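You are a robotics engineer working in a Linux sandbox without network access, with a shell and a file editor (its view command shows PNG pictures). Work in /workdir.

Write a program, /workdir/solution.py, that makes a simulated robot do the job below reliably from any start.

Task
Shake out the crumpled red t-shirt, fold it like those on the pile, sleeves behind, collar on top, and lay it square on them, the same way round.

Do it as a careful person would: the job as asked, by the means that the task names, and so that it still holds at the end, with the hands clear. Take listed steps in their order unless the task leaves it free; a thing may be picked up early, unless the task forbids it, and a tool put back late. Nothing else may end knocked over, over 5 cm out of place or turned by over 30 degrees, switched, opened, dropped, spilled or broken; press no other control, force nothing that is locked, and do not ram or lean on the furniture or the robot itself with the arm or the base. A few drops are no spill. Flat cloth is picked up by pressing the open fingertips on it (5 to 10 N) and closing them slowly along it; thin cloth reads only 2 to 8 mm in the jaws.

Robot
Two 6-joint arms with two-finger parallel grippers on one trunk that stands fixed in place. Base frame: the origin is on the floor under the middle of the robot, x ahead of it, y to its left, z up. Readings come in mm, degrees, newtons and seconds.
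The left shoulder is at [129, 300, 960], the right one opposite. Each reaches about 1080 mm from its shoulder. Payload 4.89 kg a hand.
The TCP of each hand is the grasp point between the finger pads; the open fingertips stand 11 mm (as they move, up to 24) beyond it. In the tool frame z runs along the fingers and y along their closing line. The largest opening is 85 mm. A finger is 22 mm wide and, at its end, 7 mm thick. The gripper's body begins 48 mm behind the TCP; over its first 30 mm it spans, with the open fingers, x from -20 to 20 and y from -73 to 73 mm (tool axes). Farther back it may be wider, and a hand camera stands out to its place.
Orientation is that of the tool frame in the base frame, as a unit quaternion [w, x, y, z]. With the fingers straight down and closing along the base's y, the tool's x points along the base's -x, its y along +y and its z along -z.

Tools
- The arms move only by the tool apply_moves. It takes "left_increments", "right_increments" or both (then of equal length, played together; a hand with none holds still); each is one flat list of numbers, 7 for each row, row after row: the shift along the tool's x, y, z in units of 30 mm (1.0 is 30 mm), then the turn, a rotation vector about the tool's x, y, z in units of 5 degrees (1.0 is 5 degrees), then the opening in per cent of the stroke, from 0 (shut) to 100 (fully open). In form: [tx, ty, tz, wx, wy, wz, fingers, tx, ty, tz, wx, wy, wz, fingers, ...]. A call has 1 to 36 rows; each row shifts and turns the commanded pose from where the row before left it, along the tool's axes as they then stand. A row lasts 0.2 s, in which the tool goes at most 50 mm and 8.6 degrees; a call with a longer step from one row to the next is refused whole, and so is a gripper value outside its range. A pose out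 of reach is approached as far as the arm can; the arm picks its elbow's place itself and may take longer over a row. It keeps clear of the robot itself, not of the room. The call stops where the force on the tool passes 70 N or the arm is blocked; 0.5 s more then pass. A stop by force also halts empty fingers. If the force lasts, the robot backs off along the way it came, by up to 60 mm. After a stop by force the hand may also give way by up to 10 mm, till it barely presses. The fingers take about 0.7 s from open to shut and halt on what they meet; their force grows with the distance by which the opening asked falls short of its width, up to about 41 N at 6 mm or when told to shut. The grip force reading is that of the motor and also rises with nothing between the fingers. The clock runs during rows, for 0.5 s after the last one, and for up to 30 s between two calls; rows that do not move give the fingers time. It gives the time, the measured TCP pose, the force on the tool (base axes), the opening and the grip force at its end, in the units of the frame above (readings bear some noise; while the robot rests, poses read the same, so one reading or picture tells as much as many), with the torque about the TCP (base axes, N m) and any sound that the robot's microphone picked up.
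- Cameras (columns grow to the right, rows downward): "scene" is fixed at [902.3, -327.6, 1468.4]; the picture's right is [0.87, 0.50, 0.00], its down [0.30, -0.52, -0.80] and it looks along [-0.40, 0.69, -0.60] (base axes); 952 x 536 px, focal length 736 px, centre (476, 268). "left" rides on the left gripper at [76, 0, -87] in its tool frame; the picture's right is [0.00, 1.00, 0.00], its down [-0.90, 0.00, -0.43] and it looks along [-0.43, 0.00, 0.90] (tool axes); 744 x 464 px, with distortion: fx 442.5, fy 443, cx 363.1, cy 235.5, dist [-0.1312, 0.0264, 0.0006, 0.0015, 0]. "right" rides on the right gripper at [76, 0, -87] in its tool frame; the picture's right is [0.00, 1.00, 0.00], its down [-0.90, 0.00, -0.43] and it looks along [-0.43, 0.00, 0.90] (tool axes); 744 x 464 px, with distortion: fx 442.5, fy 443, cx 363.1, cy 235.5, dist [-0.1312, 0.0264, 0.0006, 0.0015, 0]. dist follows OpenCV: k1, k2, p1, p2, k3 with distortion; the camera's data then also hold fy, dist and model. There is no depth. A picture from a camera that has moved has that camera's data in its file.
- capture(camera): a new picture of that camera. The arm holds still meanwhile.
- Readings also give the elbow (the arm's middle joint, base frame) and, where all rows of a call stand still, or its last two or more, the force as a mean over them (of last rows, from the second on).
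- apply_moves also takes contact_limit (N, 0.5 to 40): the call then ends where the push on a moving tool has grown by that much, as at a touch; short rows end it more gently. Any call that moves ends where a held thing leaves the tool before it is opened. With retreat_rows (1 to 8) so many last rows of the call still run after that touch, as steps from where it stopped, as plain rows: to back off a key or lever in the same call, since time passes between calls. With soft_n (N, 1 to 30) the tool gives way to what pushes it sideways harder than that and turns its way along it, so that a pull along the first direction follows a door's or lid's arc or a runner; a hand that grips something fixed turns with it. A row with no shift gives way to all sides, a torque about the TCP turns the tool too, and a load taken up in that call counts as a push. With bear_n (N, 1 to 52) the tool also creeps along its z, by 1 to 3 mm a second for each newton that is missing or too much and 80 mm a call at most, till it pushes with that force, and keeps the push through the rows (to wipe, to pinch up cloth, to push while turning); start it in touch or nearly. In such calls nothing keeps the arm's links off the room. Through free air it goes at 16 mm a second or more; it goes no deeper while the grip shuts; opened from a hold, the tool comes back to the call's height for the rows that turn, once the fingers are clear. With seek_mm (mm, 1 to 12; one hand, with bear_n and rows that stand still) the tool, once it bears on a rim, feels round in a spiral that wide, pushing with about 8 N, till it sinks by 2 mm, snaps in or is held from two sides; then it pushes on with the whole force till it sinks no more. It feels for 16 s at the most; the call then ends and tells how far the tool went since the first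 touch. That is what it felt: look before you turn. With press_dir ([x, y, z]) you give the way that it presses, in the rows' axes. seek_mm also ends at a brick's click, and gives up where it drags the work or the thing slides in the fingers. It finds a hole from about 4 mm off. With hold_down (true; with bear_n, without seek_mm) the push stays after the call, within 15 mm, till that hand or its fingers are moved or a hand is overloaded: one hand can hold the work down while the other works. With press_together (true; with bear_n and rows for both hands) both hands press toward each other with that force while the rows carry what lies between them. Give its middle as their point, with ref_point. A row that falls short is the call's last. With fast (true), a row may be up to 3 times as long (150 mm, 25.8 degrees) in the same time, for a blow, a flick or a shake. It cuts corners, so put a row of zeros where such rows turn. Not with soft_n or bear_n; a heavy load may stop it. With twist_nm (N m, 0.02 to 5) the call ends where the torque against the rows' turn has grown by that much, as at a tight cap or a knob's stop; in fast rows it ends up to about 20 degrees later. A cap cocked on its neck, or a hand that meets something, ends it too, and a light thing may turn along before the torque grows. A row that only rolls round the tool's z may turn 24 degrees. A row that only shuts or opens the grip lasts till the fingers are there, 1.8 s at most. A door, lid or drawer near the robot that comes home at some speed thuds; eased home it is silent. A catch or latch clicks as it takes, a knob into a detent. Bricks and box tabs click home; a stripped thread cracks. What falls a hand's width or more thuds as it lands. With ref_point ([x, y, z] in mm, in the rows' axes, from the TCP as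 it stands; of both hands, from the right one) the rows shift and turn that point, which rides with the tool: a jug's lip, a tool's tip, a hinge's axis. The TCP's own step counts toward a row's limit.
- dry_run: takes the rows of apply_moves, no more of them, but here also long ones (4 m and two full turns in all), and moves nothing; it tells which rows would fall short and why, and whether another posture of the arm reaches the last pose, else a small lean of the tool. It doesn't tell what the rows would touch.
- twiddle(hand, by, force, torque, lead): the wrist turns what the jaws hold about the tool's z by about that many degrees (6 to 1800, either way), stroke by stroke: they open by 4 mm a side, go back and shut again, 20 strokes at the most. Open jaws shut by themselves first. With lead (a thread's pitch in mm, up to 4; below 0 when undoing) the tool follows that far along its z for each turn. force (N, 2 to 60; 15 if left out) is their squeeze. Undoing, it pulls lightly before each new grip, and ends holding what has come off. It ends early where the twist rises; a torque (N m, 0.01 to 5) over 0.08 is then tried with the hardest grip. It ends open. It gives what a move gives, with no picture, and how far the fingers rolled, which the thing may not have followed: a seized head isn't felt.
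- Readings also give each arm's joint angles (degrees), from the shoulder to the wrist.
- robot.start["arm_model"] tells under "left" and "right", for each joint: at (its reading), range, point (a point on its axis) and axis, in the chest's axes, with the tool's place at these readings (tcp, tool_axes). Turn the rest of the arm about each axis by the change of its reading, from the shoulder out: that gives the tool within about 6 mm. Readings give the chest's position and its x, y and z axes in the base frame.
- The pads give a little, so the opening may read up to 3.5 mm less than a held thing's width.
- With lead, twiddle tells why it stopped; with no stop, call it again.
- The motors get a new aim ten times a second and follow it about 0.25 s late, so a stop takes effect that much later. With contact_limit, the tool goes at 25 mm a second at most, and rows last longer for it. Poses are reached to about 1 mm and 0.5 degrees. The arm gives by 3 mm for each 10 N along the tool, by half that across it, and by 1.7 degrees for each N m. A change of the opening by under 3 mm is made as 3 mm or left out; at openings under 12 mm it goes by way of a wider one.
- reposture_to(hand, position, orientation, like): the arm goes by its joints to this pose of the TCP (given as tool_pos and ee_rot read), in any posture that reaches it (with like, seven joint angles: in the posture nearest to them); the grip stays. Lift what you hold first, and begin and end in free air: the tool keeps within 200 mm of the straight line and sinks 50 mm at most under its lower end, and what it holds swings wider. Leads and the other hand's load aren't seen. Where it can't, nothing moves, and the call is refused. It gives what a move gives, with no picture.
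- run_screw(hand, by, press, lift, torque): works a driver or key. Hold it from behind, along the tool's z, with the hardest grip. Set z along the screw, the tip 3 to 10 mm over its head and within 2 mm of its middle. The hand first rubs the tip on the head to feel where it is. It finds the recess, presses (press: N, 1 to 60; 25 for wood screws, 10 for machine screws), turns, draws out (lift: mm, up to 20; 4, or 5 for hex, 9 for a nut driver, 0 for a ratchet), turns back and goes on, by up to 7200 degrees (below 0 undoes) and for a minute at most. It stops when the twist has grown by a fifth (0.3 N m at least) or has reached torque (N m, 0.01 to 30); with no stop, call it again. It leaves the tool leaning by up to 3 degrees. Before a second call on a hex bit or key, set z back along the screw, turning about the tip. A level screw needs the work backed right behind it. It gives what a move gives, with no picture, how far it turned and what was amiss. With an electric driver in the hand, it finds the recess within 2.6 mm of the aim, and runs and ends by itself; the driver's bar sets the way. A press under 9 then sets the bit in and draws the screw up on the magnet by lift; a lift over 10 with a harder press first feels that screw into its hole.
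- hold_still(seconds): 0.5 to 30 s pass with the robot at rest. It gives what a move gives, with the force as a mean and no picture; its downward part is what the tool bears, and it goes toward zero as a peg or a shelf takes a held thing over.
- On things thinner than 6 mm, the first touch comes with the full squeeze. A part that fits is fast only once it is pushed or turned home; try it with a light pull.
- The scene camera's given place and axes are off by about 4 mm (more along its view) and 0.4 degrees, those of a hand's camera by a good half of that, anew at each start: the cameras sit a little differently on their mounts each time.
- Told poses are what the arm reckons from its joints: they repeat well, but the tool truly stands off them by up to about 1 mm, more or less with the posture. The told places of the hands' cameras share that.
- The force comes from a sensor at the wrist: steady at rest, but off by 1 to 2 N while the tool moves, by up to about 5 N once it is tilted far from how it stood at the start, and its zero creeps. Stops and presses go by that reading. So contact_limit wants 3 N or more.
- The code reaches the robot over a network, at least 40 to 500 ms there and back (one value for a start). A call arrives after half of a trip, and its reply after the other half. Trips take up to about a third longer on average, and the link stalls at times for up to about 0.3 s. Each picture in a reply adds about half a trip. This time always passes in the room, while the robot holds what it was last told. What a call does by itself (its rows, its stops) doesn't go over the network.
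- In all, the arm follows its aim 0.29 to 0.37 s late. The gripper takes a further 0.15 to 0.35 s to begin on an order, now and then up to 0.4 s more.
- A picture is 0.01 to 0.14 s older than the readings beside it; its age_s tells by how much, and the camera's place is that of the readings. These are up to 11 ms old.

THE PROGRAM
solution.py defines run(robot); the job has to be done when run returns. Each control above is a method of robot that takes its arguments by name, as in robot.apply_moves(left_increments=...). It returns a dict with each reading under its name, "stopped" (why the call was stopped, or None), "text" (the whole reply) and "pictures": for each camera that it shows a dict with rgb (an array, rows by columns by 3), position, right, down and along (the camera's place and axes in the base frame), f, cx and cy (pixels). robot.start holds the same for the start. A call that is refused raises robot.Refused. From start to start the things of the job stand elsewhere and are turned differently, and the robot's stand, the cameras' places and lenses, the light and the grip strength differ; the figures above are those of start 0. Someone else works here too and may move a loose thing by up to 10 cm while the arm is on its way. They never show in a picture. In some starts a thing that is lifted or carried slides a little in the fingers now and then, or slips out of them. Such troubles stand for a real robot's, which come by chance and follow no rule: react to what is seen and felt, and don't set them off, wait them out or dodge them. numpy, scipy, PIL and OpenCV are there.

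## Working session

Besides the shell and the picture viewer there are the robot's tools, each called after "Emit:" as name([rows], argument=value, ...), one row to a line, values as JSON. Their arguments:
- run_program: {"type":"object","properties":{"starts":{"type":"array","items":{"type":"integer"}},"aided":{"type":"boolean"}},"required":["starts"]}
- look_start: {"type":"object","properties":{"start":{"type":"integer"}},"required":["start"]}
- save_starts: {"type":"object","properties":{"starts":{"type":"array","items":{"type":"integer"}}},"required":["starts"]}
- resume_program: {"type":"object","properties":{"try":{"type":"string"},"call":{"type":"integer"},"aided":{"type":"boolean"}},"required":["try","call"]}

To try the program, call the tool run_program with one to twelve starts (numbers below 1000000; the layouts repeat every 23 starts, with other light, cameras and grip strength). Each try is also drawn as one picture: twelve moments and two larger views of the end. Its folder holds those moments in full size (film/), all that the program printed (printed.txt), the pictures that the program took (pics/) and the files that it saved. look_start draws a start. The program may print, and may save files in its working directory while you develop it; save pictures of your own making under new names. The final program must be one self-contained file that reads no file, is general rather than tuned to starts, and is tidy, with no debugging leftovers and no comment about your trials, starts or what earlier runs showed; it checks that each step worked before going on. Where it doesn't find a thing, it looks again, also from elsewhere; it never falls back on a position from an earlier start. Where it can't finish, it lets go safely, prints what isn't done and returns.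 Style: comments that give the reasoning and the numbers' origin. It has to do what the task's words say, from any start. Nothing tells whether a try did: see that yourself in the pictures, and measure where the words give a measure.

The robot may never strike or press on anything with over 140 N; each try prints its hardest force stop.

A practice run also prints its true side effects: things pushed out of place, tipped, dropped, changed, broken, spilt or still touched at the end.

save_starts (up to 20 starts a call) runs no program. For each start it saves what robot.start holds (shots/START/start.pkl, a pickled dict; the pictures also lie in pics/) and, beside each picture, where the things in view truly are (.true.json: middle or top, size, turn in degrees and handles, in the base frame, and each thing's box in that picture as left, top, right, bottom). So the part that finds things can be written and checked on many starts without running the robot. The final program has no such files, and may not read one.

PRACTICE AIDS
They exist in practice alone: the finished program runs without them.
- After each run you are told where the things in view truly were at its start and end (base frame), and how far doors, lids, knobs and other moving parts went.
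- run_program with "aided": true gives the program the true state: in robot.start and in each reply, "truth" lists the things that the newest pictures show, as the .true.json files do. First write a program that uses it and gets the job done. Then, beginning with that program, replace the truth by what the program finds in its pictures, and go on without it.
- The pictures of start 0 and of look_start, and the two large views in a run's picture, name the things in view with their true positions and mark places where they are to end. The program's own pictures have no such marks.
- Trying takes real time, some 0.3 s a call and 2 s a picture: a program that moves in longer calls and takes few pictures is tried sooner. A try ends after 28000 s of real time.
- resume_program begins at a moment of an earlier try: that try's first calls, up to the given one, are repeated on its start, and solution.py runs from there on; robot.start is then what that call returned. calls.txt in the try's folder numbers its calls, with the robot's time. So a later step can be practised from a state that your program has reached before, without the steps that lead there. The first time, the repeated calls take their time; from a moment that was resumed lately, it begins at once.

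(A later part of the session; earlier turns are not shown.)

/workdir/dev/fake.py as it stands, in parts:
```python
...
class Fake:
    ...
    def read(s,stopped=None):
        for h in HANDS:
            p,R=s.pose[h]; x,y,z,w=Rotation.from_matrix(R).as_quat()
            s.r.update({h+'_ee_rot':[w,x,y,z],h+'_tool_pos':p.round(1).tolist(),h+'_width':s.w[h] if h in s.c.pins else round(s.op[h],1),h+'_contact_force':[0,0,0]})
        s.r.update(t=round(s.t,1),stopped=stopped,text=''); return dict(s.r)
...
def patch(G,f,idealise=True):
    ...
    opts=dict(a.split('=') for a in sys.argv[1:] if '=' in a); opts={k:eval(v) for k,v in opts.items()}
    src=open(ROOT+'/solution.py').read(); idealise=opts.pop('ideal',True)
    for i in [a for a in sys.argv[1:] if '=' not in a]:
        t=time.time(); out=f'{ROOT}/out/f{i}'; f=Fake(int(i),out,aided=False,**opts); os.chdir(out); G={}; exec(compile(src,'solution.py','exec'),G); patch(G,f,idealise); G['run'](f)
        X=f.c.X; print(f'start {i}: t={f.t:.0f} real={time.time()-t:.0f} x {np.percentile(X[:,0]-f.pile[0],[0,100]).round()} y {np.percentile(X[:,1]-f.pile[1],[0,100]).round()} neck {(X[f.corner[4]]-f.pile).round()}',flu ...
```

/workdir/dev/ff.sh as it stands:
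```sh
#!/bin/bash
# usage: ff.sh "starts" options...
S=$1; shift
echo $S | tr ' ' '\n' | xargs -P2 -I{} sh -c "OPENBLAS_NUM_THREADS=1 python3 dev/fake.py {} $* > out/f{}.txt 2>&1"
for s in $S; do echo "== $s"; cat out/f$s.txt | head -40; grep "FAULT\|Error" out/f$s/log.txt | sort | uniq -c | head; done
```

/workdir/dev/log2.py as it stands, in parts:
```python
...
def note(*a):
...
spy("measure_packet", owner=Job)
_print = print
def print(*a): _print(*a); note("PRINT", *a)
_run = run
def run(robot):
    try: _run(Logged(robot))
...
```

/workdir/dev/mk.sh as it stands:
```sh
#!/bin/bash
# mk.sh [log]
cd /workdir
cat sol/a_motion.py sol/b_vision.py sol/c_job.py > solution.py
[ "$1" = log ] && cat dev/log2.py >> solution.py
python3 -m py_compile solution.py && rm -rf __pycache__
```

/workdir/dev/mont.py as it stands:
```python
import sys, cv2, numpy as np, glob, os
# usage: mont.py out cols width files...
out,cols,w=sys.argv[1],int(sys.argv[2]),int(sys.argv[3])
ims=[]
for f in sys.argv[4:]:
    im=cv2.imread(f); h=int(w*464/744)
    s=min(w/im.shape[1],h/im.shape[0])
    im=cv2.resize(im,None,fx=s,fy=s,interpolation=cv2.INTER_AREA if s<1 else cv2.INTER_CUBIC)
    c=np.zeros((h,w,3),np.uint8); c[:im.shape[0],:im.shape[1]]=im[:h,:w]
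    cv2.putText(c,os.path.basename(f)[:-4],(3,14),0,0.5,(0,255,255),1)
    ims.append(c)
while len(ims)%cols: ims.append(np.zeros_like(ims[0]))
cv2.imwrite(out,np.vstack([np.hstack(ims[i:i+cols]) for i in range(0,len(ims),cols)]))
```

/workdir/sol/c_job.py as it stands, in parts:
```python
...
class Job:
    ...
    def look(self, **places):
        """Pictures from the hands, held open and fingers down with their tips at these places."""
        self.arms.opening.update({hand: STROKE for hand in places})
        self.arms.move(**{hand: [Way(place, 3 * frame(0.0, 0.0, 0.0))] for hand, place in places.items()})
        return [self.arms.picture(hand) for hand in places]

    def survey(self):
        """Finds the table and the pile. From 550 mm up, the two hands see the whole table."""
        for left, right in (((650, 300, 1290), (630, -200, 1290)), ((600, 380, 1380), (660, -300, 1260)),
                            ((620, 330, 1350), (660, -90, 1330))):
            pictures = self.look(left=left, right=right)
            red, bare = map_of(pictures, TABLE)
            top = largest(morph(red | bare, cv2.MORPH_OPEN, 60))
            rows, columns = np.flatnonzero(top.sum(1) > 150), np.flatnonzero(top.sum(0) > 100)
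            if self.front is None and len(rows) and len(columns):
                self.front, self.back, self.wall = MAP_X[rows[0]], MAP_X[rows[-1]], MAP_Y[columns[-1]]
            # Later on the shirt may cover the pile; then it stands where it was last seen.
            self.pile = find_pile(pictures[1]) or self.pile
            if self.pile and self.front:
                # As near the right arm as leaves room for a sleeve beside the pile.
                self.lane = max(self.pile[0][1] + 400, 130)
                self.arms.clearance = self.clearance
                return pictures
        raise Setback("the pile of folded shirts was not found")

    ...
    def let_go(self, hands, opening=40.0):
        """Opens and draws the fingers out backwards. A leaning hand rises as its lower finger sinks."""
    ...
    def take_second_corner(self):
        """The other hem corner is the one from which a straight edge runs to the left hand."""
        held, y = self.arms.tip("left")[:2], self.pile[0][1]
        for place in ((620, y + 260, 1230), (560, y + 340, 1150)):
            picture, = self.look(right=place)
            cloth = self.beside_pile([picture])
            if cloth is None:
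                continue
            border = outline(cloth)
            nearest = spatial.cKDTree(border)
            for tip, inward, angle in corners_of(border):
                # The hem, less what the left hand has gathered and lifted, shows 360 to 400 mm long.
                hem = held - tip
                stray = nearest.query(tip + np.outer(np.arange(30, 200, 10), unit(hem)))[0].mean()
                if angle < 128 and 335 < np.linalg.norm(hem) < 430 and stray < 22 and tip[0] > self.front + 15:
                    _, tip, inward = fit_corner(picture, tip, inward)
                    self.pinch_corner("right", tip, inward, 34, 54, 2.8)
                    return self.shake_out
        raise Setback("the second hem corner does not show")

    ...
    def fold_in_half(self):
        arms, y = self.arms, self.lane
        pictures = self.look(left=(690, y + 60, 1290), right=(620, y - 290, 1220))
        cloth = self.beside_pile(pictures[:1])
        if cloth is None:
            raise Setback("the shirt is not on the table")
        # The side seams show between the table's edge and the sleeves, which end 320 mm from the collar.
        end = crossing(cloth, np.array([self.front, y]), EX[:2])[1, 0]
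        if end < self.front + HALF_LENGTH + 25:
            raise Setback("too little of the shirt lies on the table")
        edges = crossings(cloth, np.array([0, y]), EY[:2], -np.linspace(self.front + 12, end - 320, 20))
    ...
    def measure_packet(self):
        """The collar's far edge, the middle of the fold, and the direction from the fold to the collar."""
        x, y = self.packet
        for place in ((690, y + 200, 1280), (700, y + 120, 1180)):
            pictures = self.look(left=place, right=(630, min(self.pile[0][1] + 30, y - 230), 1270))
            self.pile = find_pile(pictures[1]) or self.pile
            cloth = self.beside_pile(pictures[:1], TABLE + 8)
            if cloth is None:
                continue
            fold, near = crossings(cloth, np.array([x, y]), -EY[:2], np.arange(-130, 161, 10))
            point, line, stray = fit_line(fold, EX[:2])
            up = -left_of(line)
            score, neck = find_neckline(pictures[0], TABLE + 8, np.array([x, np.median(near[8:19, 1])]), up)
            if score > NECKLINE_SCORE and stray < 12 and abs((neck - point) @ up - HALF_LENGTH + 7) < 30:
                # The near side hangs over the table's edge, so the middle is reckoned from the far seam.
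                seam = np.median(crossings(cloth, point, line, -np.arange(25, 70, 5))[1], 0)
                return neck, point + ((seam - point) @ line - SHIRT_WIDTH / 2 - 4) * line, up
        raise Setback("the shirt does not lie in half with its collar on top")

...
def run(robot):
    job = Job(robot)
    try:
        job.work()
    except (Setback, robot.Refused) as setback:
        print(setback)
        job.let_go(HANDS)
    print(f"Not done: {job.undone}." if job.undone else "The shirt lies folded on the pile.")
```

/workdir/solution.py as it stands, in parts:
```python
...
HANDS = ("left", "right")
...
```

```bash
cd /workdir; python3 - <<'EOF'
s=open('sol/c_job.py').read()
s=s.replace("((620, 330, 1350), (660, -90, 1330))","((620, 330, 1350), (630, -130, 1270))")
s=s.replace("for place in ((620, y + 260, 1230), (560, y + 340, 1150)):","for place in ((620, min(y + 260, 20), 1210), (560, min(y + 340, 100), 1150)):")
s=s.replace("self.look(left=(690, y + 60, 1290), right=(620, y - 290, 1220))","self.look(left=(650, y + 70, 1280), right=(620, y - 290, 1220))")
s=s.replace("((690, y + 200, 1280), (700, y + 120, 1180))","((650, y + 200, 1260), (670, y + 120, 1180))")
open('sol/c_job.py','w').write(s)
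s=open('dev/fake.py').read()
s=s.replace("idealise=opts.pop('ideal',True)","idealise=opts.pop('ideal',True); limit=opts.pop('limit',200)").replace("patch(G,f,idealise);","patch(G,f,idealise); G['TIME_LIMIT']=limit;")
open('dev/fake.py','w').write(s)
EOF
dev/mk.sh log; time dev/ff.sh "20 7 5 0"
```

```text
== 20
  WARN call 57 left reach [ 715. -472. 1077.] j=[-45.  85.   0.  80.   9. -73.] slack=-2 gap=103
Not done: the folded shirt lies 51 mm off the pile.
start 20: t=117 real=42 x [-170.  172.] y [-142.  195.] neck [169.  14.   8.]
      2      plan (left FAULT 2.5)
== 7
Not done: the folded shirt lies 132 mm off the pile.
start 7: t=114 real=40 x [-172.  174.] y [-131.  270.] neck [169.  21.  12.]
== 5
Not done: the folded shirt lies 34 mm off the pile.
start 5: t=115 real=40 x [-175.  170.] y [-188.  164.] neck [164.   6.  12.]
== 0
Not done: the folded shirt lies 34 mm off the pile.
start 0: t=114 real=40 x [-173.  175.] y [-143.  178.] neck [161.   4.  12.]
real	1m22.579s
user	2m39.923s
sys	0m1.237s
```

```bash
cd /workdir; grep "^\[" out/f7/log.txt | cut -c1-130; python3 dev/mont.py out/a.png 5 330 $(ls out/f7/v0[4-6]*.png | tail -20)
```

```text
[1 t=1.6 r=0 n=4] take_first_corner/survey/look L [650,300,1314] 85.0 [0,0,0] R [630,-200,1314] 85.0 [0,0,0] 
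[4 t=4.3 r=1 n=5] take_first_corner/pinch_corner L [846,208,854] 42.0 [0,0,0] R [630,-200,1314] 85.0 [0,0,0] 
[6 t=6.2 r=1 n=3] take_first_corner/pinch_corner/pinch L [845,208,780] 42.0 [0,0,0] R [630,-200,1314] 85.0 [0,0,0] 
[7 t=8.0 r=1 n=7] take_first_corner/pinch_corner/pinch L [845,208,765] 42.0 [0,0,0] R [630,-200,1314] 85.0 [0,0,0] touch
[8 t=9.6 r=1 n=4] take_first_corner/pinch_corner/pinch L [845,208,765] 4 [0,0,0] R [630,-200,1314] 85.0 [0,0,0] 
[9 t=13.5 r=3 n=16] lay_out L [740,303,1612] 4 [0,0,0] R [513,46,1000] 85.0 [0,0,0] 
[10 t=15.1 r=4 n=4] lay_out/shake L [740,303,1612] 4 [0,0,0] R [513,46,1000] 85.0 [0,0,0] 
[11 t=17.1 r=5 n=6] lay_out L [740,303,1612] 4 [0,0,0] R [761,300,940] 85.0 [0,0,0] 
[12 t=18.3 r=5 n=2] lay_out L [740,303,1612] 4 [0,0,0] R [761,300,940] 2.5 [0,0,0] 
[13 t=21.5 r=7 n=12] lay_out/carry L [688,488,1401] 4 [0,0,0] R [688,-154,1401] 2.5 [0,0,0] 
[14 t=23.1 r=7 n=4] lay_out/shake L [688,488,1401] 4 [0,0,0] R [688,-154,1401] 2.5 [0,0,0] 
[15 t=28.3 r=10 n=22] lay_out/carry L [1012,489,833] 4 [0,0,0] R [1008,-156,831] 2.5 [0,0,0] 
[16 t=30.1 r=11 n=5] lay_out/let_go L [1012,489,833] 4 [0,0,0] R [978,-156,903] 50.0 [0,0,0] 
[17 t=32.1 r=11 n=6] take_second_corner/look L [1012,489,833] 4 [0,0,0] R [620,20,1234] 85.0 [0,0,0] 
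[19 t=34.2 r=11 n=4] take_second_corner/pinch_corner L [1012,489,833] 4 [0,0,0] R [763,268,851] 54.0 [0,0,0] 
[21 t=36.0 r=11 n=3] take_second_corner/pinch_corner/pinch L [1012,489,833] 4 [0,0,0] R [764,269,777] 54.0 [0,0,0] 
[22 t=37.4 r=11 n=7] take_second_corner/pinch_corner/pinch L [1012,489,833] 4 [0,0,0] R [764,269,768] 54.0 [0,0,0] touch
[23 t=39.0 r=12 n=4] take_second_corner/pinch_corner/pinch L [1012,489,833] 4 [0,0,0] R [764,269,768] 4 [0,0,0] 
[24 t=42.7 r=13 n=14] shake_out L [744,439,1488] 4 [0,0,0] R [738,77,1478] 4 [0,0,0] 
[25 t=43.7 r=14 n=20] shake_out L [744,442,1488] 4 [0,0,0] R [738,74,1478] 4 [0,0,0] touch
[26 t=44.7 r=14 n=1] shake_out/carry L [745,436,1488] 4 [0,0,0] R [738,80,1478] 4 [0,0,0] 
[27 t=47.1 r=15 n=8] shake_out/shake L [745,436,1488] 4 [0,0,0] R [738,80,1478] 4 [0,0,0] 
[28 t=48.7 r=16 n=4] shake_out/carry L [894,436,1449] 4 [0,0,0] R [894,70,1437] 4 [0,0,0] 
[29 t=52.3 r=18 n=14] shake_out L [824,436,1229] 4 [0,0,0] R [824,70,1217] 4 [0,0,0] 
[30 t=55.9 r=19 n=14] shake_out/carry L [459,436,799] 4 [0,0,0] R [455,82,799] 4 [0,0,0] 
[31 t=57.7 r=20 n=5] shake_out/let_go L [459,436,879] 40.0 [0,0,0] R [445,81,878] 40.0 [0,0,0] 
[32 t=59.3 r=21 n=4] fold_in_half/look L [650,329,1304] 85.0 [0,0,0] R [620,-31,1244] 85.0 [0,0,0] 
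[35 t=63.0 r=21 n=10] fold_in_half/pinch L [682,462,780] 48.0 [0,0,0] R [680,56,780] 48.0 [0,0,0] 
[36 t=64.8 r=21 n=7] fold_in_half/pinch L [682,462,780] 48.0 [0,0,0] R [680,56,765] 48.0 [0,0,0] touch
[37 t=66.6 r=21 n=7] fold_in_half/pinch L [682,462,765] 48.0 [0,0,0] R [680,56,765] 48.0 [0,0,0] touch
[38 t=68.2 r=21 n=4] fold_in_half/pinch L [682,462,765] 4 [0,0,0] R [680,56,765] 4 [0,0,0] 
[39 t=69.8 r=22 n=4] fold_in_half/carry L [681,462,894] 4 [0,0,0] R [681,56,894] 4 [0,0,0] 
[40 t=71.8 r=23 n=6] fold_in_half/carry L [760,472,1216] 4 [0,0,0] R [752,44,1214] 4 [0,0,0] 
[41 t=74.2 r=24 n=8] fold_in_half/shake L [760,472,1216] 4 [0,0,0] R [752,44,1214] 4 [0,0,0] 
[42 t=77.2 r=26 n=11] fold_in_half/carry L [966,34,1204] 4 [0,0,0] R [552,17,1216] 4 [0,0,0] 
[43 t=82.0 r=28 n=20] fold_in_half/carry L [974,402,773] 4 [0,0,0] R [556,377,780] 4 [0,0,0] 
[44 t=83.8 r=29 n=5] fold_in_half/let_go L [964,447,844] 30.0 [0,0,0] R [566,359,861] 30.0 [0,0,0] 
[45 t=86.2 r=29 n=8] fold_onto_pile/measure_packet/look L [650,262,1284] 85.0 [0,0,0] R [630,-168,1294] 85.0 [0,0,0] 
[48 t=90.1 r=30 n=11] fold_onto_pile/pinch L [907,375,780] 52.0 [0,0,0] R [906,140,777] 52.0 [0,0,0] 
[49 t=91.5 r=30 n=7] fold_onto_pile/pinch L [907,375,780] 52.0 [0,0,0] R [906,140,768] 52.0 [0,0,0] touch
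[50 t=93.3 r=30 n=7] fold_onto_pile/pinch L [907,375,765] 52.0 [0,0,0] R [906,140,768] 52.0 [0,0,0] touch
[51 t=94.9 r=30 n=4] fold_onto_pile/pinch L [907,375,765] 8 [0,0,0] R [906,140,767] 8 [0,0,0] 
[52 t=96.5 r=31 n=4] fold_onto_pile/carry L [907,378,904] 8 [0,0,0] R [901,141,901] 8 [0,0,0] 
[53 t=100.5 r=33 n=16] fold_onto_pile/carry L [705,-44,1349] 8 [0,0,0] R [931,-68,1336] 8 [0,0,0] 
[54 t=102.9 r=34 n=8] fold_onto_pile/shake L [705,-44,1349] 8 [0,0,0] R [931,-68,1336] 8 [0,0,0] 
[55 t=106.1 r=35 n=12] fold_onto_pile/carry L [712,-260,1098] 8 [0,0,0] R [937,-281,1098] 8 [0,0,0] 
[56 t=109.3 r=37 n=12] fold_onto_pile/carry L [711,-1,822] 8 [0,0,0] R [935,-12,828] 8 [0,0,0] 
[57 t=111.1 r=38 n=5] fold_onto_pile/let_go L [702,44,892] 30.0 [0,0,0] R [910,6,905] 30.0 [0,0,0] 
[58 t=113.1 r=39 n=6] inspect/look L [690,259,1224] 85.0 [0,0,0] R [650,-140,1254] 85.0 [0,0,0] 
```

View /workdir/out/a.png

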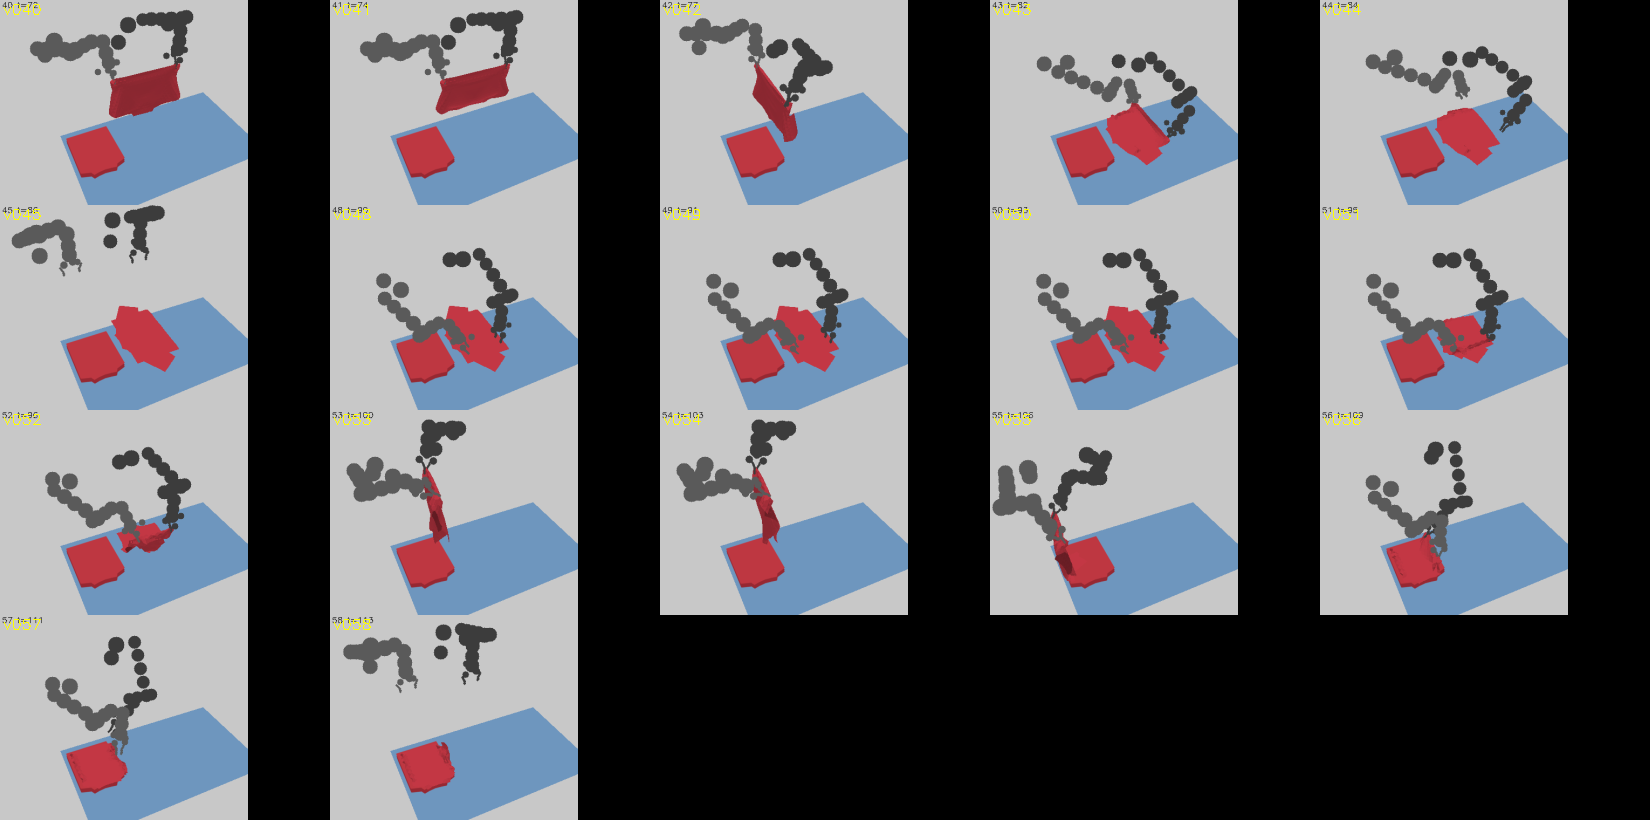

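```bash
cd /workdir; python3 dev/mont.py out/a.png 2 744 runs/015_start0/pics/095_left.png runs/015_start1/pics/080_left.png runs/015_start3/pics/092_left.png runs/015_start3/pics/093_right.png
```

```text
(no output)
```

View /workdir/out/a.png

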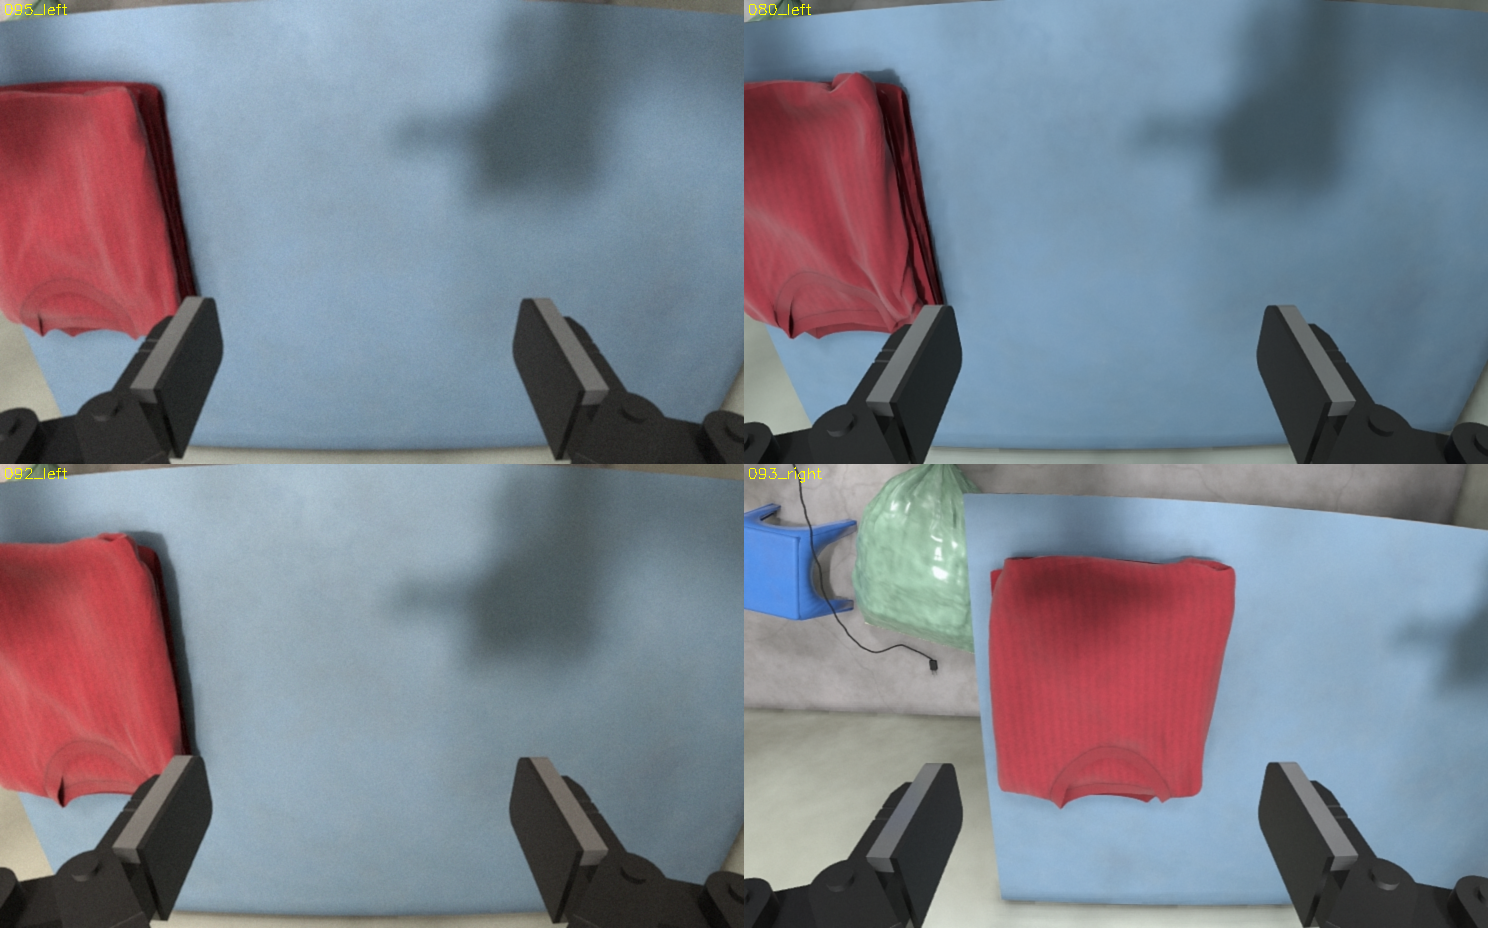

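```bash
cd /workdir; python3 - <<'EOF'
s=open('sol/c_job.py').read()
s=s.replace("""    except (Setback, robot.Refused) as setback:
        print(setback)
        job.let_go(HANDS)""","""    except Exception as trouble:  # whatever it is, the hands must not stay shut on the shirt
        print(trouble)
        job.let_go(HANDS)""")
open('sol/c_job.py','w').write(s)
s=open('dev/log2.py').read()
s=s.replace("_print = print\n","TIME_LIMIT = 260\n_print = print\n").replace('def print(*a): _print(*a); note("PRINT", *a)','def print(*a):\n    _print(*a); note("PRINT", *a)\n    if isinstance(a[0], Exception) and not isinstance(a[0], Setback): note(traceback.format_exc())')
open('dev/log2.py','w').write(s)
EOF
dev/mk.sh log; tail -12 solution.py; dev/ff.sh "0 14"
```

```text
spy("find_neckline"); spy("find_pile"); spy("fit_line"); spy("rate_corner"); spy("fit_corner")
spy("plan", lambda a, r: (a[1], "FAULT", max(f for _, _, f in r)) if max(f for _, _, f in r) > 0 else None, Arms)
spy("measure_packet", owner=Job)
TIME_LIMIT = 260
_print = print
def print(*a):
    _print(*a); note("PRINT", *a)
    if isinstance(a[0], Exception) and not isinstance(a[0], Setback): note(traceback.format_exc())
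_run = run
def run(robot):
    try: _run(Logged(robot))
    except Exception: note(traceback.format_exc()); raise
== 0
Not done: the folded shirt lies 34 mm off the pile.
start 0: t=114 real=39 x [-173.  175.] y [-143.  178.] neck [161.   4.  12.]
== 14
  WARN call 57 left reach [ 714. -471. 1077.] j=[-45.  85.   0.  80.   9. -73.] slack=-1 gap=103
The shirt lies folded on the pile.
start 14: t=117 real=40 x [-171.  174.] y [-145.  167.] neck [168.  21.  12.]
      2      plan (left FAULT 2.1)
```

Emit:
run_program(starts=[30,28,37,25,33,43], aided=false)

```text
start 30: the program ran to its end; ended at 165 s after 62 calls; force stops 0; side effects: none; picture: runs/016_start30/film.png
truly, at the start (base frame, mm): red t-shirt middle [799.0, 338.0, 774.0], its own corners (two of the hem, then the upper outer ends) [[861.0, 204.0, 742.0], [939.0, 355.0, 742.0], [803.0, 316.0, 777.0], [705.0, 264.0, 789.0]], the middle of its top edge [831.0, 384.0, 802.0], 15% lying open; folded red t-shirt middle [851.0, -133.0, 769.0], turned -89.0 degrees; folded red t-shirt middle [857.0, -128.0, 749.0], turned -91.0 degrees
truly, at the end (base frame, mm): red t-shirt middle [856.0, -129.0, 793.0], its own corners (two of the hem, then the upper outer ends) [[940.0, -106.0, 790.0], [1025.0, -231.0, 776.0], [960.0, -107.0, 780.0], [870.0, -151.0, 793.0]], the middle of its top edge [1042.0, -117.0, 775.0], 29% lying open
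The shirt lies folded on the pile.

start 28: the program ran to its end; ended at 281 s after 99 calls; force stops 0; side effects: work shirt on the floor; picture: runs/016_start28/film.png
truly, at the start (base frame, mm): red t-shirt middle [799.0, 234.0, 774.0], its own corners (two of the hem, then the upper outer ends) [[873.0, 106.0, 742.0], [936.0, 264.0, 742.0], [804.0, 212.0, 777.0], [712.0, 151.0, 790.0]], the middle of its top edge [826.0, 282.0, 802.0], 15% lying open
truly, at the end (base frame, mm): red t-shirt middle [594.0, 239.0, 10.0], its own corners (two of the hem, then the upper outer ends) [[340.0, 368.0, 2.0], [247.0, 103.0, 2.0], [635.0, -67.0, 1.0], [707.0, 492.0, 1.0]], the middle of its top edge [806.0, 160.0, 2.0], 63% lying open
the controller broke the call off; the robot may have moved
the second hem corner does not show
Not done: the shirt is not folded.

start 37: the program ran to its end; ended at 158 s after 64 calls; force stops 0; side effects: none; picture: runs/016_start37/film.png
truly, at the start (base frame, mm): red t-shirt middle [794.0, 136.0, 774.0], its own corners (two of the hem, then the upper outer ends) [[868.0, 8.0, 742.0], [931.0, 166.0, 742.0], [799.0, 114.0, 777.0], [707.0, 53.0, 789.0]], the middle of its top edge [821.0, 184.0, 802.0], 15% lying open
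truly, at the end (base frame, mm): red t-shirt middle [845.0, -334.0, 792.0], its own corners (two of the hem, then the upper outer ends) [[959.0, -297.0, 781.0], [996.0, -387.0, 782.0], [942.0, -298.0, 780.0], [852.0, -359.0, 791.0]], the middle of its top edge [1029.0, -318.0, 781.0], 31% lying open
The shirt lies folded on the pile.

start 25: the program ran to its end; ended at 172 s after 60 calls; force stops 0; side effects: none; picture: runs/016_start25/film.png
truly, at the start (base frame, mm): red t-shirt middle [759.0, 219.0, 774.0], its own corners (two of the hem, then the upper outer ends) [[852.0, 103.0, 742.0], [890.0, 268.0, 742.0], [768.0, 198.0, 777.0], [686.0, 123.0, 790.0]], the middle of its top edge [779.0, 270.0, 802.0], 15% lying open
truly, at the end (base frame, mm): red t-shirt middle [846.0, -238.0, 791.0], its own corners (two of the hem, then the upper outer ends) [[965.0, -193.0, 780.0], [1001.0, -305.0, 781.0], [937.0, -188.0, 780.0], [864.0, -265.0, 784.0]], the middle of its top edge [1030.0, -231.0, 781.0], 30% lying open
The shirt lies folded on the pile.

start 33: the program ran to its end; ended at 160 s after 60 calls; force stops 0; side effects: none; picture: runs/016_start33/film.png
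truly, at the start (base frame, mm): red t-shirt middle [843.0, 295.0, 774.0], its own corners (two of the hem, then the upper outer ends) [[941.0, 184.0, 742.0], [971.0, 351.0, 742.0], [852.0, 274.0, 777.0], [774.0, 196.0, 790.0]], the middle of its top edge [860.0, 347.0, 802.0], 15% lying open; folded red t-shirt middle [851.0, -233.0, 769.0], turned -89.0 degrees; folded red t-shirt middle [857.0, -228.0, 749.0], turned -91.0 degrees
truly, at the end (base frame, mm): red t-shirt middle [838.0, -236.0, 793.0], its own corners (two of the hem, then the upper outer ends) [[970.0, -184.0, 781.0], [986.0, -295.0, 781.0], [915.0, -185.0, 780.0], [870.0, -246.0, 784.0]], the middle of its top edge [1018.0, -237.0, 781.0], 29% lying open
The shirt lies folded on the pile.

start 43: the program ran to its end; ended at 147 s after 60 calls; force stops 0; side effects: none; picture: runs/016_start43/film.png
truly, at the start (base frame, mm): red t-shirt middle [743.0, 140.0, 774.0], its own corners (two of the hem, then the upper outer ends) [[845.0, 33.0, 742.0], [870.0, 201.0, 742.0], [754.0, 120.0, 777.0], [678.0, 39.0, 789.0]], the middle of its top edge [759.0, 193.0, 802.0], 15% lying open; folded red t-shirt middle [851.0, -333.0, 769.0], turned -89.0 degrees; folded red t-shirt middle [857.0, -328.0, 749.0], turned -91.0 degrees
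truly, at the end (base frame, mm): red t-shirt middle [842.0, -339.0, 793.0], its own corners (two of the hem, then the upper outer ends) [[962.0, -319.0, 781.0], [985.0, -412.0, 783.0], [929.0, -298.0, 780.0], [873.0, -354.0, 791.0]], the middle of its top edge [1024.0, -328.0, 781.0], 29% lying open
The shirt lies folded on the pile.
```

```bash
cd /workdir; cut -c1-230 runs/016_start28/log.txt | grep -v "fit_corner\|fit_line" | head -120; A=""; for s in 30 37 25 33 43; do f=$(ls runs/016_start$s/pics/*_right.png | tail -1); y=$(python3 -c "print({30:-133,37:-333,25:-233,33:-233,43:-333}[$s])"); A="$A $f:610:1100:$((y-200)):$((y+200)):797"; done; python3 dev/o.py out/a.png 0.9 3 $A
```

```text
[1 t=2.4 r=6 n=3] take_first_corner/survey/look L [649,300,1314] 85.2 [70,80,70] R [629,-198,1314] 85.2 [-60,-20,-30] 
  2 pic left
  3 pic right
     find_neckline (2.9 [1065,-279])
     find_pile ([895,-281] [100,-2])
     rate_corner (4.2 [882,97] [-88,47])
     rate_corner (8.2 [797,62] [23,97])
     rate_corner (36.2 [852,385] [-25,-97])
     rate_corner (12.8 [956,269] [-100,-7])
[4 t=5.7 r=18 n=5] take_first_corner/pinch_corner L [858,110,856] 42.4 [1,0,1] R [628,-199,1315] 85.2 [-70,-70,60] 
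  5 pic left
[6 t=8.5 r=50 n=3] take_first_corner/pinch_corner/pinch L [858,107,780] 42.4 [-50,-10,70] R [629,-198,1314] 85.2 [-10,0,30] 
[7 t=10.9 r=116 n=7] take_first_corner/pinch_corner/pinch L [858,106,766] 42.4 [1,0,2] R [629,-198,1314] 85.2 [-20,-30,-10] stopped in row 7 (left hand): the force on the tool changed by as much as was asked; the c stopped in row 
[8 t=18.2 r=297 n=4] take_first_corner/pinch_corner/pinch L [858,106,767] 4.8 [0,1,3] R [629,-199,1314] 85.2 [-10,20,0] 
[9 t=23.3 r=553 n=16] lay_out L [736,165,1608] 4.4 [3,2,1] R [487,-67,1000] 85.2 [-7,-1,-1] 
[10 t=25.0 r=673 n=4] lay_out/shake L [737,165,1607] 4.4 [3,2,-0] R [487,-68,1000] 85.2 [-7,-2,-1] 
[11 t=27.4 r=760 n=6] lay_out L [737,165,1607] 4.4 [4,2,1] R [759,159,939] 85.2 [-7,-1,-1] 
[12 t=34.4 r=1059 n=2] lay_out L [736,165,1608] 4.4 [4,2,0] R [760,159,939] 6.4 [-7,-1,-1] 
[13 t=38.4 r=1318 n=12] lay_out/carry L [688,349,1400] 4.0 [3,-4,0] R [690,-294,1405] 6.8 [-2,5,-1] 
[14 t=40.1 r=1406 n=4] lay_out/shake L [687,349,1400] 4.0 [2,-4,1] R [690,-294,1404] 6.8 [-3,6,-0] 
[15 t=45.7 r=1717 n=22] lay_out/carry L [1012,348,832] 4.0 [1,-5,1] R [1012,-293,835] 6.8 [-2,6,0] 
[16 t=48.8 r=1821 n=5] lay_out/let_go L [1012,350,832] 3.6 [50,60,80] R [992,-292,910] 50.0 [-2,0,1] 
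[17 t=51.6 r=1895 n=5] take_second_corner/look L [1012,350,832] 3.6 [50,70,40] R [621,-21,1232] 85.2 [-30,-10,40] 
  18 pic right
[19 t=53.9 r=1954 n=4] take_second_corner/pinch_corner L [1012,349,833] 3.6 [40,20,90] R [727,111,853] 54.0 [-20,40,40] 
  20 pic right
[21 t=56.7 r=2025 n=3] take_second_corner/pinch_corner/pinch L [1012,349,832] 3.6 [20,30,60] R [726,110,779] 54.0 [90,0,10] 
[22 t=59.1 r=2096 n=7] take_second_corner/pinch_corner/pinch L [1012,349,832] 3.6 [70,10,50] R [726,110,763] 54.0 [-1,0,2] stopped in row 7 (right hand): the force on the tool changed by as much as was asked; the  stopped in row 7
[23 t=65.6 r=2449 n=4] take_second_corner/pinch_corner/pinch L [1012,350,832] 3.6 [50,10,50] R [727,110,767] 4.4 [1,1,6] 
[24 t=69.5 r=2667 n=14] shake_out L [744,315,1487] 3.6 [2,2,1] R [742,-52,1485] 4.4 [-5,1,-1] 
[25 t=72.7 r=2800 n=20] shake_out L [744,339,1488] 4.0 [2,-2,1] R [741,-77,1484] 4.4 [-5,4,0] stopped in row 12 (right hand): the force on the tool changed by as much as was asked; the stopped in row 12 (right hand): the force on 
[26 t=73.8 r=2843 n=1] shake_out/carry L [744,331,1488] 3.6 [2,-1,1] R [742,-73,1486] 4.4 [-5,2,-1] 
[27 t=76.4 r=2959 n=8] shake_out/shake L [745,331,1487] 4.0 [2,-1,1] R [742,-72,1486] 4.4 [-5,2,-1] 
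[28 t=78.5 r=3058 n=6] shake_out/carry L [965,331,1447] 4.0 [2,-0,2] R [966,-80,1442] 4.4 [-9,1,-1] 
[29 t=82.5 r=3244 n=14] shake_out L [896,332,1225] 4.0 [3,-1,2] R [897,-79,1219] 4.4 [-8,2,-2] 
[30 t=86.4 r=3368 n=14] shake_out/carry L [511,334,798] 4.0 [1,-2,1] R [508,-70,798] 4.4 [-2,2,1] 
[31 t=89.5 r=3444 n=5] shake_out/let_go L [511,334,877] 40.0 [40,20,-40] R [498,-71,877] 40.4 [-1,1,1] 
[32 t=92.0 r=3479 n=4] fold_in_half/look L [650,202,1302] 85.2 [-40,90,60] R [621,-161,1245] 85.2 [-40,50,20] 
  33 pic left
  34 pic right
     find_neckline (2.2 [1105,105])
[35 t=96.2 r=3493 n=10] fold_in_half/pinch L [752,332,780] 48.4 [40,50,90] R [752,-80,781] 48.4 [-0,-0,1] 
[36 t=98.5 r=3525 n=7] fold_in_half/pinch L [752,332,779] 48.4 [-0,0,1] R [752,-81,764] 48.4 [-1,-0,2] stopped in row 7 (right hand): the force on the tool changed by as much as was asked; the  stopped in row 7 (right hand): the f
[37 t=100.9 r=3572 n=7] fold_in_half/pinch L [753,333,764] 48.4 [-0,0,3] R [752,-81,764] 48.4 [-1,0,2] stopped in row 7 (left hand): the force on the tool changed by as much as was asked; the c stopped in row 7 (left hand): the fo
[38 t=108.8 r=3803 n=4] fold_in_half/pinch L [752,332,767] 6.8 [-2,0,8] R [752,-80,766] 3.6 [-1,0,5] 
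[39 t=110.5 r=3871 n=4] fold_in_half/carry L [749,331,893] 3.2 [10,40,0] R [749,-82,894] 3.6 [-30,0,-40] 
[40 t=112.8 r=3972 n=6] fold_in_half/carry L [759,343,1215] 3.2 [-50,60,-20] R [756,-83,1216] 3.6 [-2,1,-1] 
[41 t=116.1 r=4196 n=8] fold_in_half/shake L [760,343,1215] 3.2 [-30,-30,30] R [756,-83,1214] 3.6 [-2,1,-0] 
[42 t=119.4 r=4406 n=11] fold_in_half/carry L [961,-69,1200] 3.2 [1,2,0] R [552,-85,1215] 3.6 [30,0,-20] 
PRINT the controller broke the call off; the robot may have moved
Traceback (most recent call last):
  File "solution.py", line 943, in work
    step, misses = step(), 0
                   ~~~~^^
  File "solution.py", line 815, in fold_in_half
    self.carry([((x, y, TABLE + hang + 15), 30, 0, DOWN), ((x, end - 150, TABLE + 165), 45, 0, DOWN),
    ~~~~~~~~~~^^^^^^^^^^^^^^^^^^^^^^^^^^^^^^^^^^^^^^^^^^^^^^^^^^^^^^^^^^^^^^^^^^^^^^^^^^^^^^^^^^^^^^^
  File "solution.py", line 660, in carry
    self.arms.move(**{hand: [Way(np.array(middle) + SIDE[hand] * span / 2 * heading(azimuth),
    ~~~~~~~~~~~~~~^^^^^^^^^^^^^^^^^^^^^^^^^^^^^^^^^^^^^^^^^^^^^^^^^^^^^^^^^^^^^^^^^^^^^^^^^^^
  File "solution.py", line 240, in move
    return self.play(rows, **options)
           ~~~~~~~~~^^^^^^^^^^^^^^^^^
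  File "solution.py", line 266, in play
    self.reading = self.robot.apply_moves(**call, **options)
                   ~~~~~~~~~~~~~~~~~~~~~~^^^^^^^^^^^^^^^^^^^
  File "solution.py", line 985, in apply_moves
    return s.show(s.robot.apply_moves(**k), len(k.get("left_increments") or k["right_increments"]) // 7)
                  ~~~~~~~~~~~~~~~~~~~^^^^^
Refused: the controller broke the call off; the robot may have moved

[43 t=127.9 r=5095 n=5] put_down/let_go L [976,299,773] 3.2 [40,30,80] R [561,270,863] 40.4 [70,-50,70] 
[44 t=130.2 r=5215 n=6] put_down L [976,300,773] 3.2 [0,1,1] R [567,-299,1225] 40.4 [-90,30,70] 
[45 t=138.4 r=5670 n=36] put_down L [847,478,888] 3.2 [-40,-50,50] R [568,-300,1224] 40.4 [-1,0,0] 
[46 t=139.7 r=5715 n=2] put_down L [860,529,833] 3.2 [10,-20,70] R [568,-300,1224] 40.4 [-10,40,50] 
[47 t=142.2 r=5780 n=5] put_down/let_go L [860,529,912] 40.0 [20,20,40] R [568,-299,1224] 40.4 [10,30,50] 
[48 t=145.3 r=5790 n=6] take_first_corner/survey/look L [648,301,1312] 85.2 [-10,-20,90] R [628,-199,1315] 85.2 [-60,-30,-30] 
  49 pic left
  50 pic right
     find_neckline (2.8 [1065,-278])
     find_pile ([895,-281] [100,-2])
     rate_corner (5.4 [867,550] [-24,-97])
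     rate_corner (25.0 [930,465] [-99,-11])
[51 t=149.9 r=5805 n=7] take_first_corner/pinch_corner L [861,524,855] 42.0 [-0,0,1] R [628,-199,1315] 85.2 [20,50,70] 
  52 pic left
[53 t=152.7 r=5842 n=3] take_first_corner/pinch_corner/pinch L [862,527,780] 42.0 [50,10,50] R [628,-199,1315] 85.2 [50,30,70] 
[54 t=154.8 r=5903 n=7] take_first_corner/pinch_corner/pinch L [862,527,766] 42.0 [0,-0,2] R [628,-199,1315] 85.2 [30,30,40] stopped in row 7 (left hand): the force on the tool changed by as much as was asked; the c stopped in row
[55 t=162.3 r=6125 n=4] take_first_corner/pinch_corner/pinch L [863,527,768] 5.2 [-0,0,5] R [628,-200,1315] 85.2 [30,40,20] 
[56 t=167.2 r=6298 n=18] lay_out L [738,158,1607] 4.8 [3,2,1] R [486,-67,1000] 85.2 [-7,-2,-1] 
[57 t=169.1 r=6350 n=4] lay_out/shake L [739,159,1606] 4.8 [3,2,0] R [486,-67,1000] 85.2 [-7,-1,-1] 
[58 t=171.2 r=6403 n=6] lay_out L [738,159,1607] 4.8 [3,3,1] R [760,159,940] 85.2 [-7,-1,-1] 
[59 t=173.5 r=6455 n=2] lay_out L [739,159,1607] 4.8 [3,3,0] R [760,159,941] 0.0 [-7,-1,-1] 
[60 t=175.8 r=6515 n=6] lay_out L [739,159,1606] 4.8 [4,2,1] R [759,159,1040] 84.8 [-8,-1,-1] 
[61 t=178.3 r=6576 n=2] lay_out L [739,158,1606] 4.8 [4,3,1] R [759,160,1040] 2.0 [-7,-1,-1] 
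[62 t=181.6 r=6704 n=11] lay_out/carry L [693,346,1401] 3.2 [1,-1,1] R [685,-197,1402] 2.0 [-3,3,-0] 
[63 t=183.2 r=6758 n=4] lay_out/shake L [692,346,1402] 3.2 [20,-90,60] R [685,-197,1402] 2.0 [-3,2,-0] 
[64 t=188.8 r=6936 n=22] lay_out/carry L [1012,349,832] 3.2 [0,-1,2] R [1011,-199,835] 2.0 [-2,2,0] 
[65 t=190.7 r=7007 n=5] lay_out/let_go L [1012,350,831] 3.2 [0,1,1] R [991,-204,912] 49.6 [-2,0,0] 
[66 t=193.6 r=7094 n=5] take_second_corner/look L [1012,350,831] 3.2 [1,1,1] R [619,-20,1233] 85.2 [-40,20,60] 
  67 pic right
[68 t=196.0 r=7169 n=1] take_second_corner/look L [1012,350,831] 3.2 [-0,1,2] R [558,58,1174] 85.2 [20,-10,50] 
  69 pic right
PRINT the second hem corner does not show
[70 t=201.7 r=7335 n=16] lay_out L [741,164,1606] 3.2 [2,3,1] R [486,-67,1000] 85.2 [-7,-1,-1] 
[71 t=203.4 r=7359 n=4] lay_out/shake L [741,165,1606] 3.2 [2,3,1] R [486,-67,1000] 85.2 [-7,-2,-1] 
[72 t=205.6 r=7391 n=6] lay_out L [741,164,1606] 3.2 [3,3,1] R [759,158,940] 85.2 [-8,-2,-0] 
[73 t=207.8 r=7416 n=2] lay_out L [741,164,1605] 3.2 [3,2,1] R [759,158,940] 0.0 [-7,-2,-0] 
[74 t=210.0 r=7443 n=6] lay_out L [740,164,1606] 3.2 [3,3,1] R [759,159,1040] 85.2 [-8,-1,-1] 
[75 t=220.8 r=7568 n=2] lay_out L [741,164,1605] 3.2 [3,2,0] R [759,159,1040] 4.0 [-7,-1,-1] 
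```

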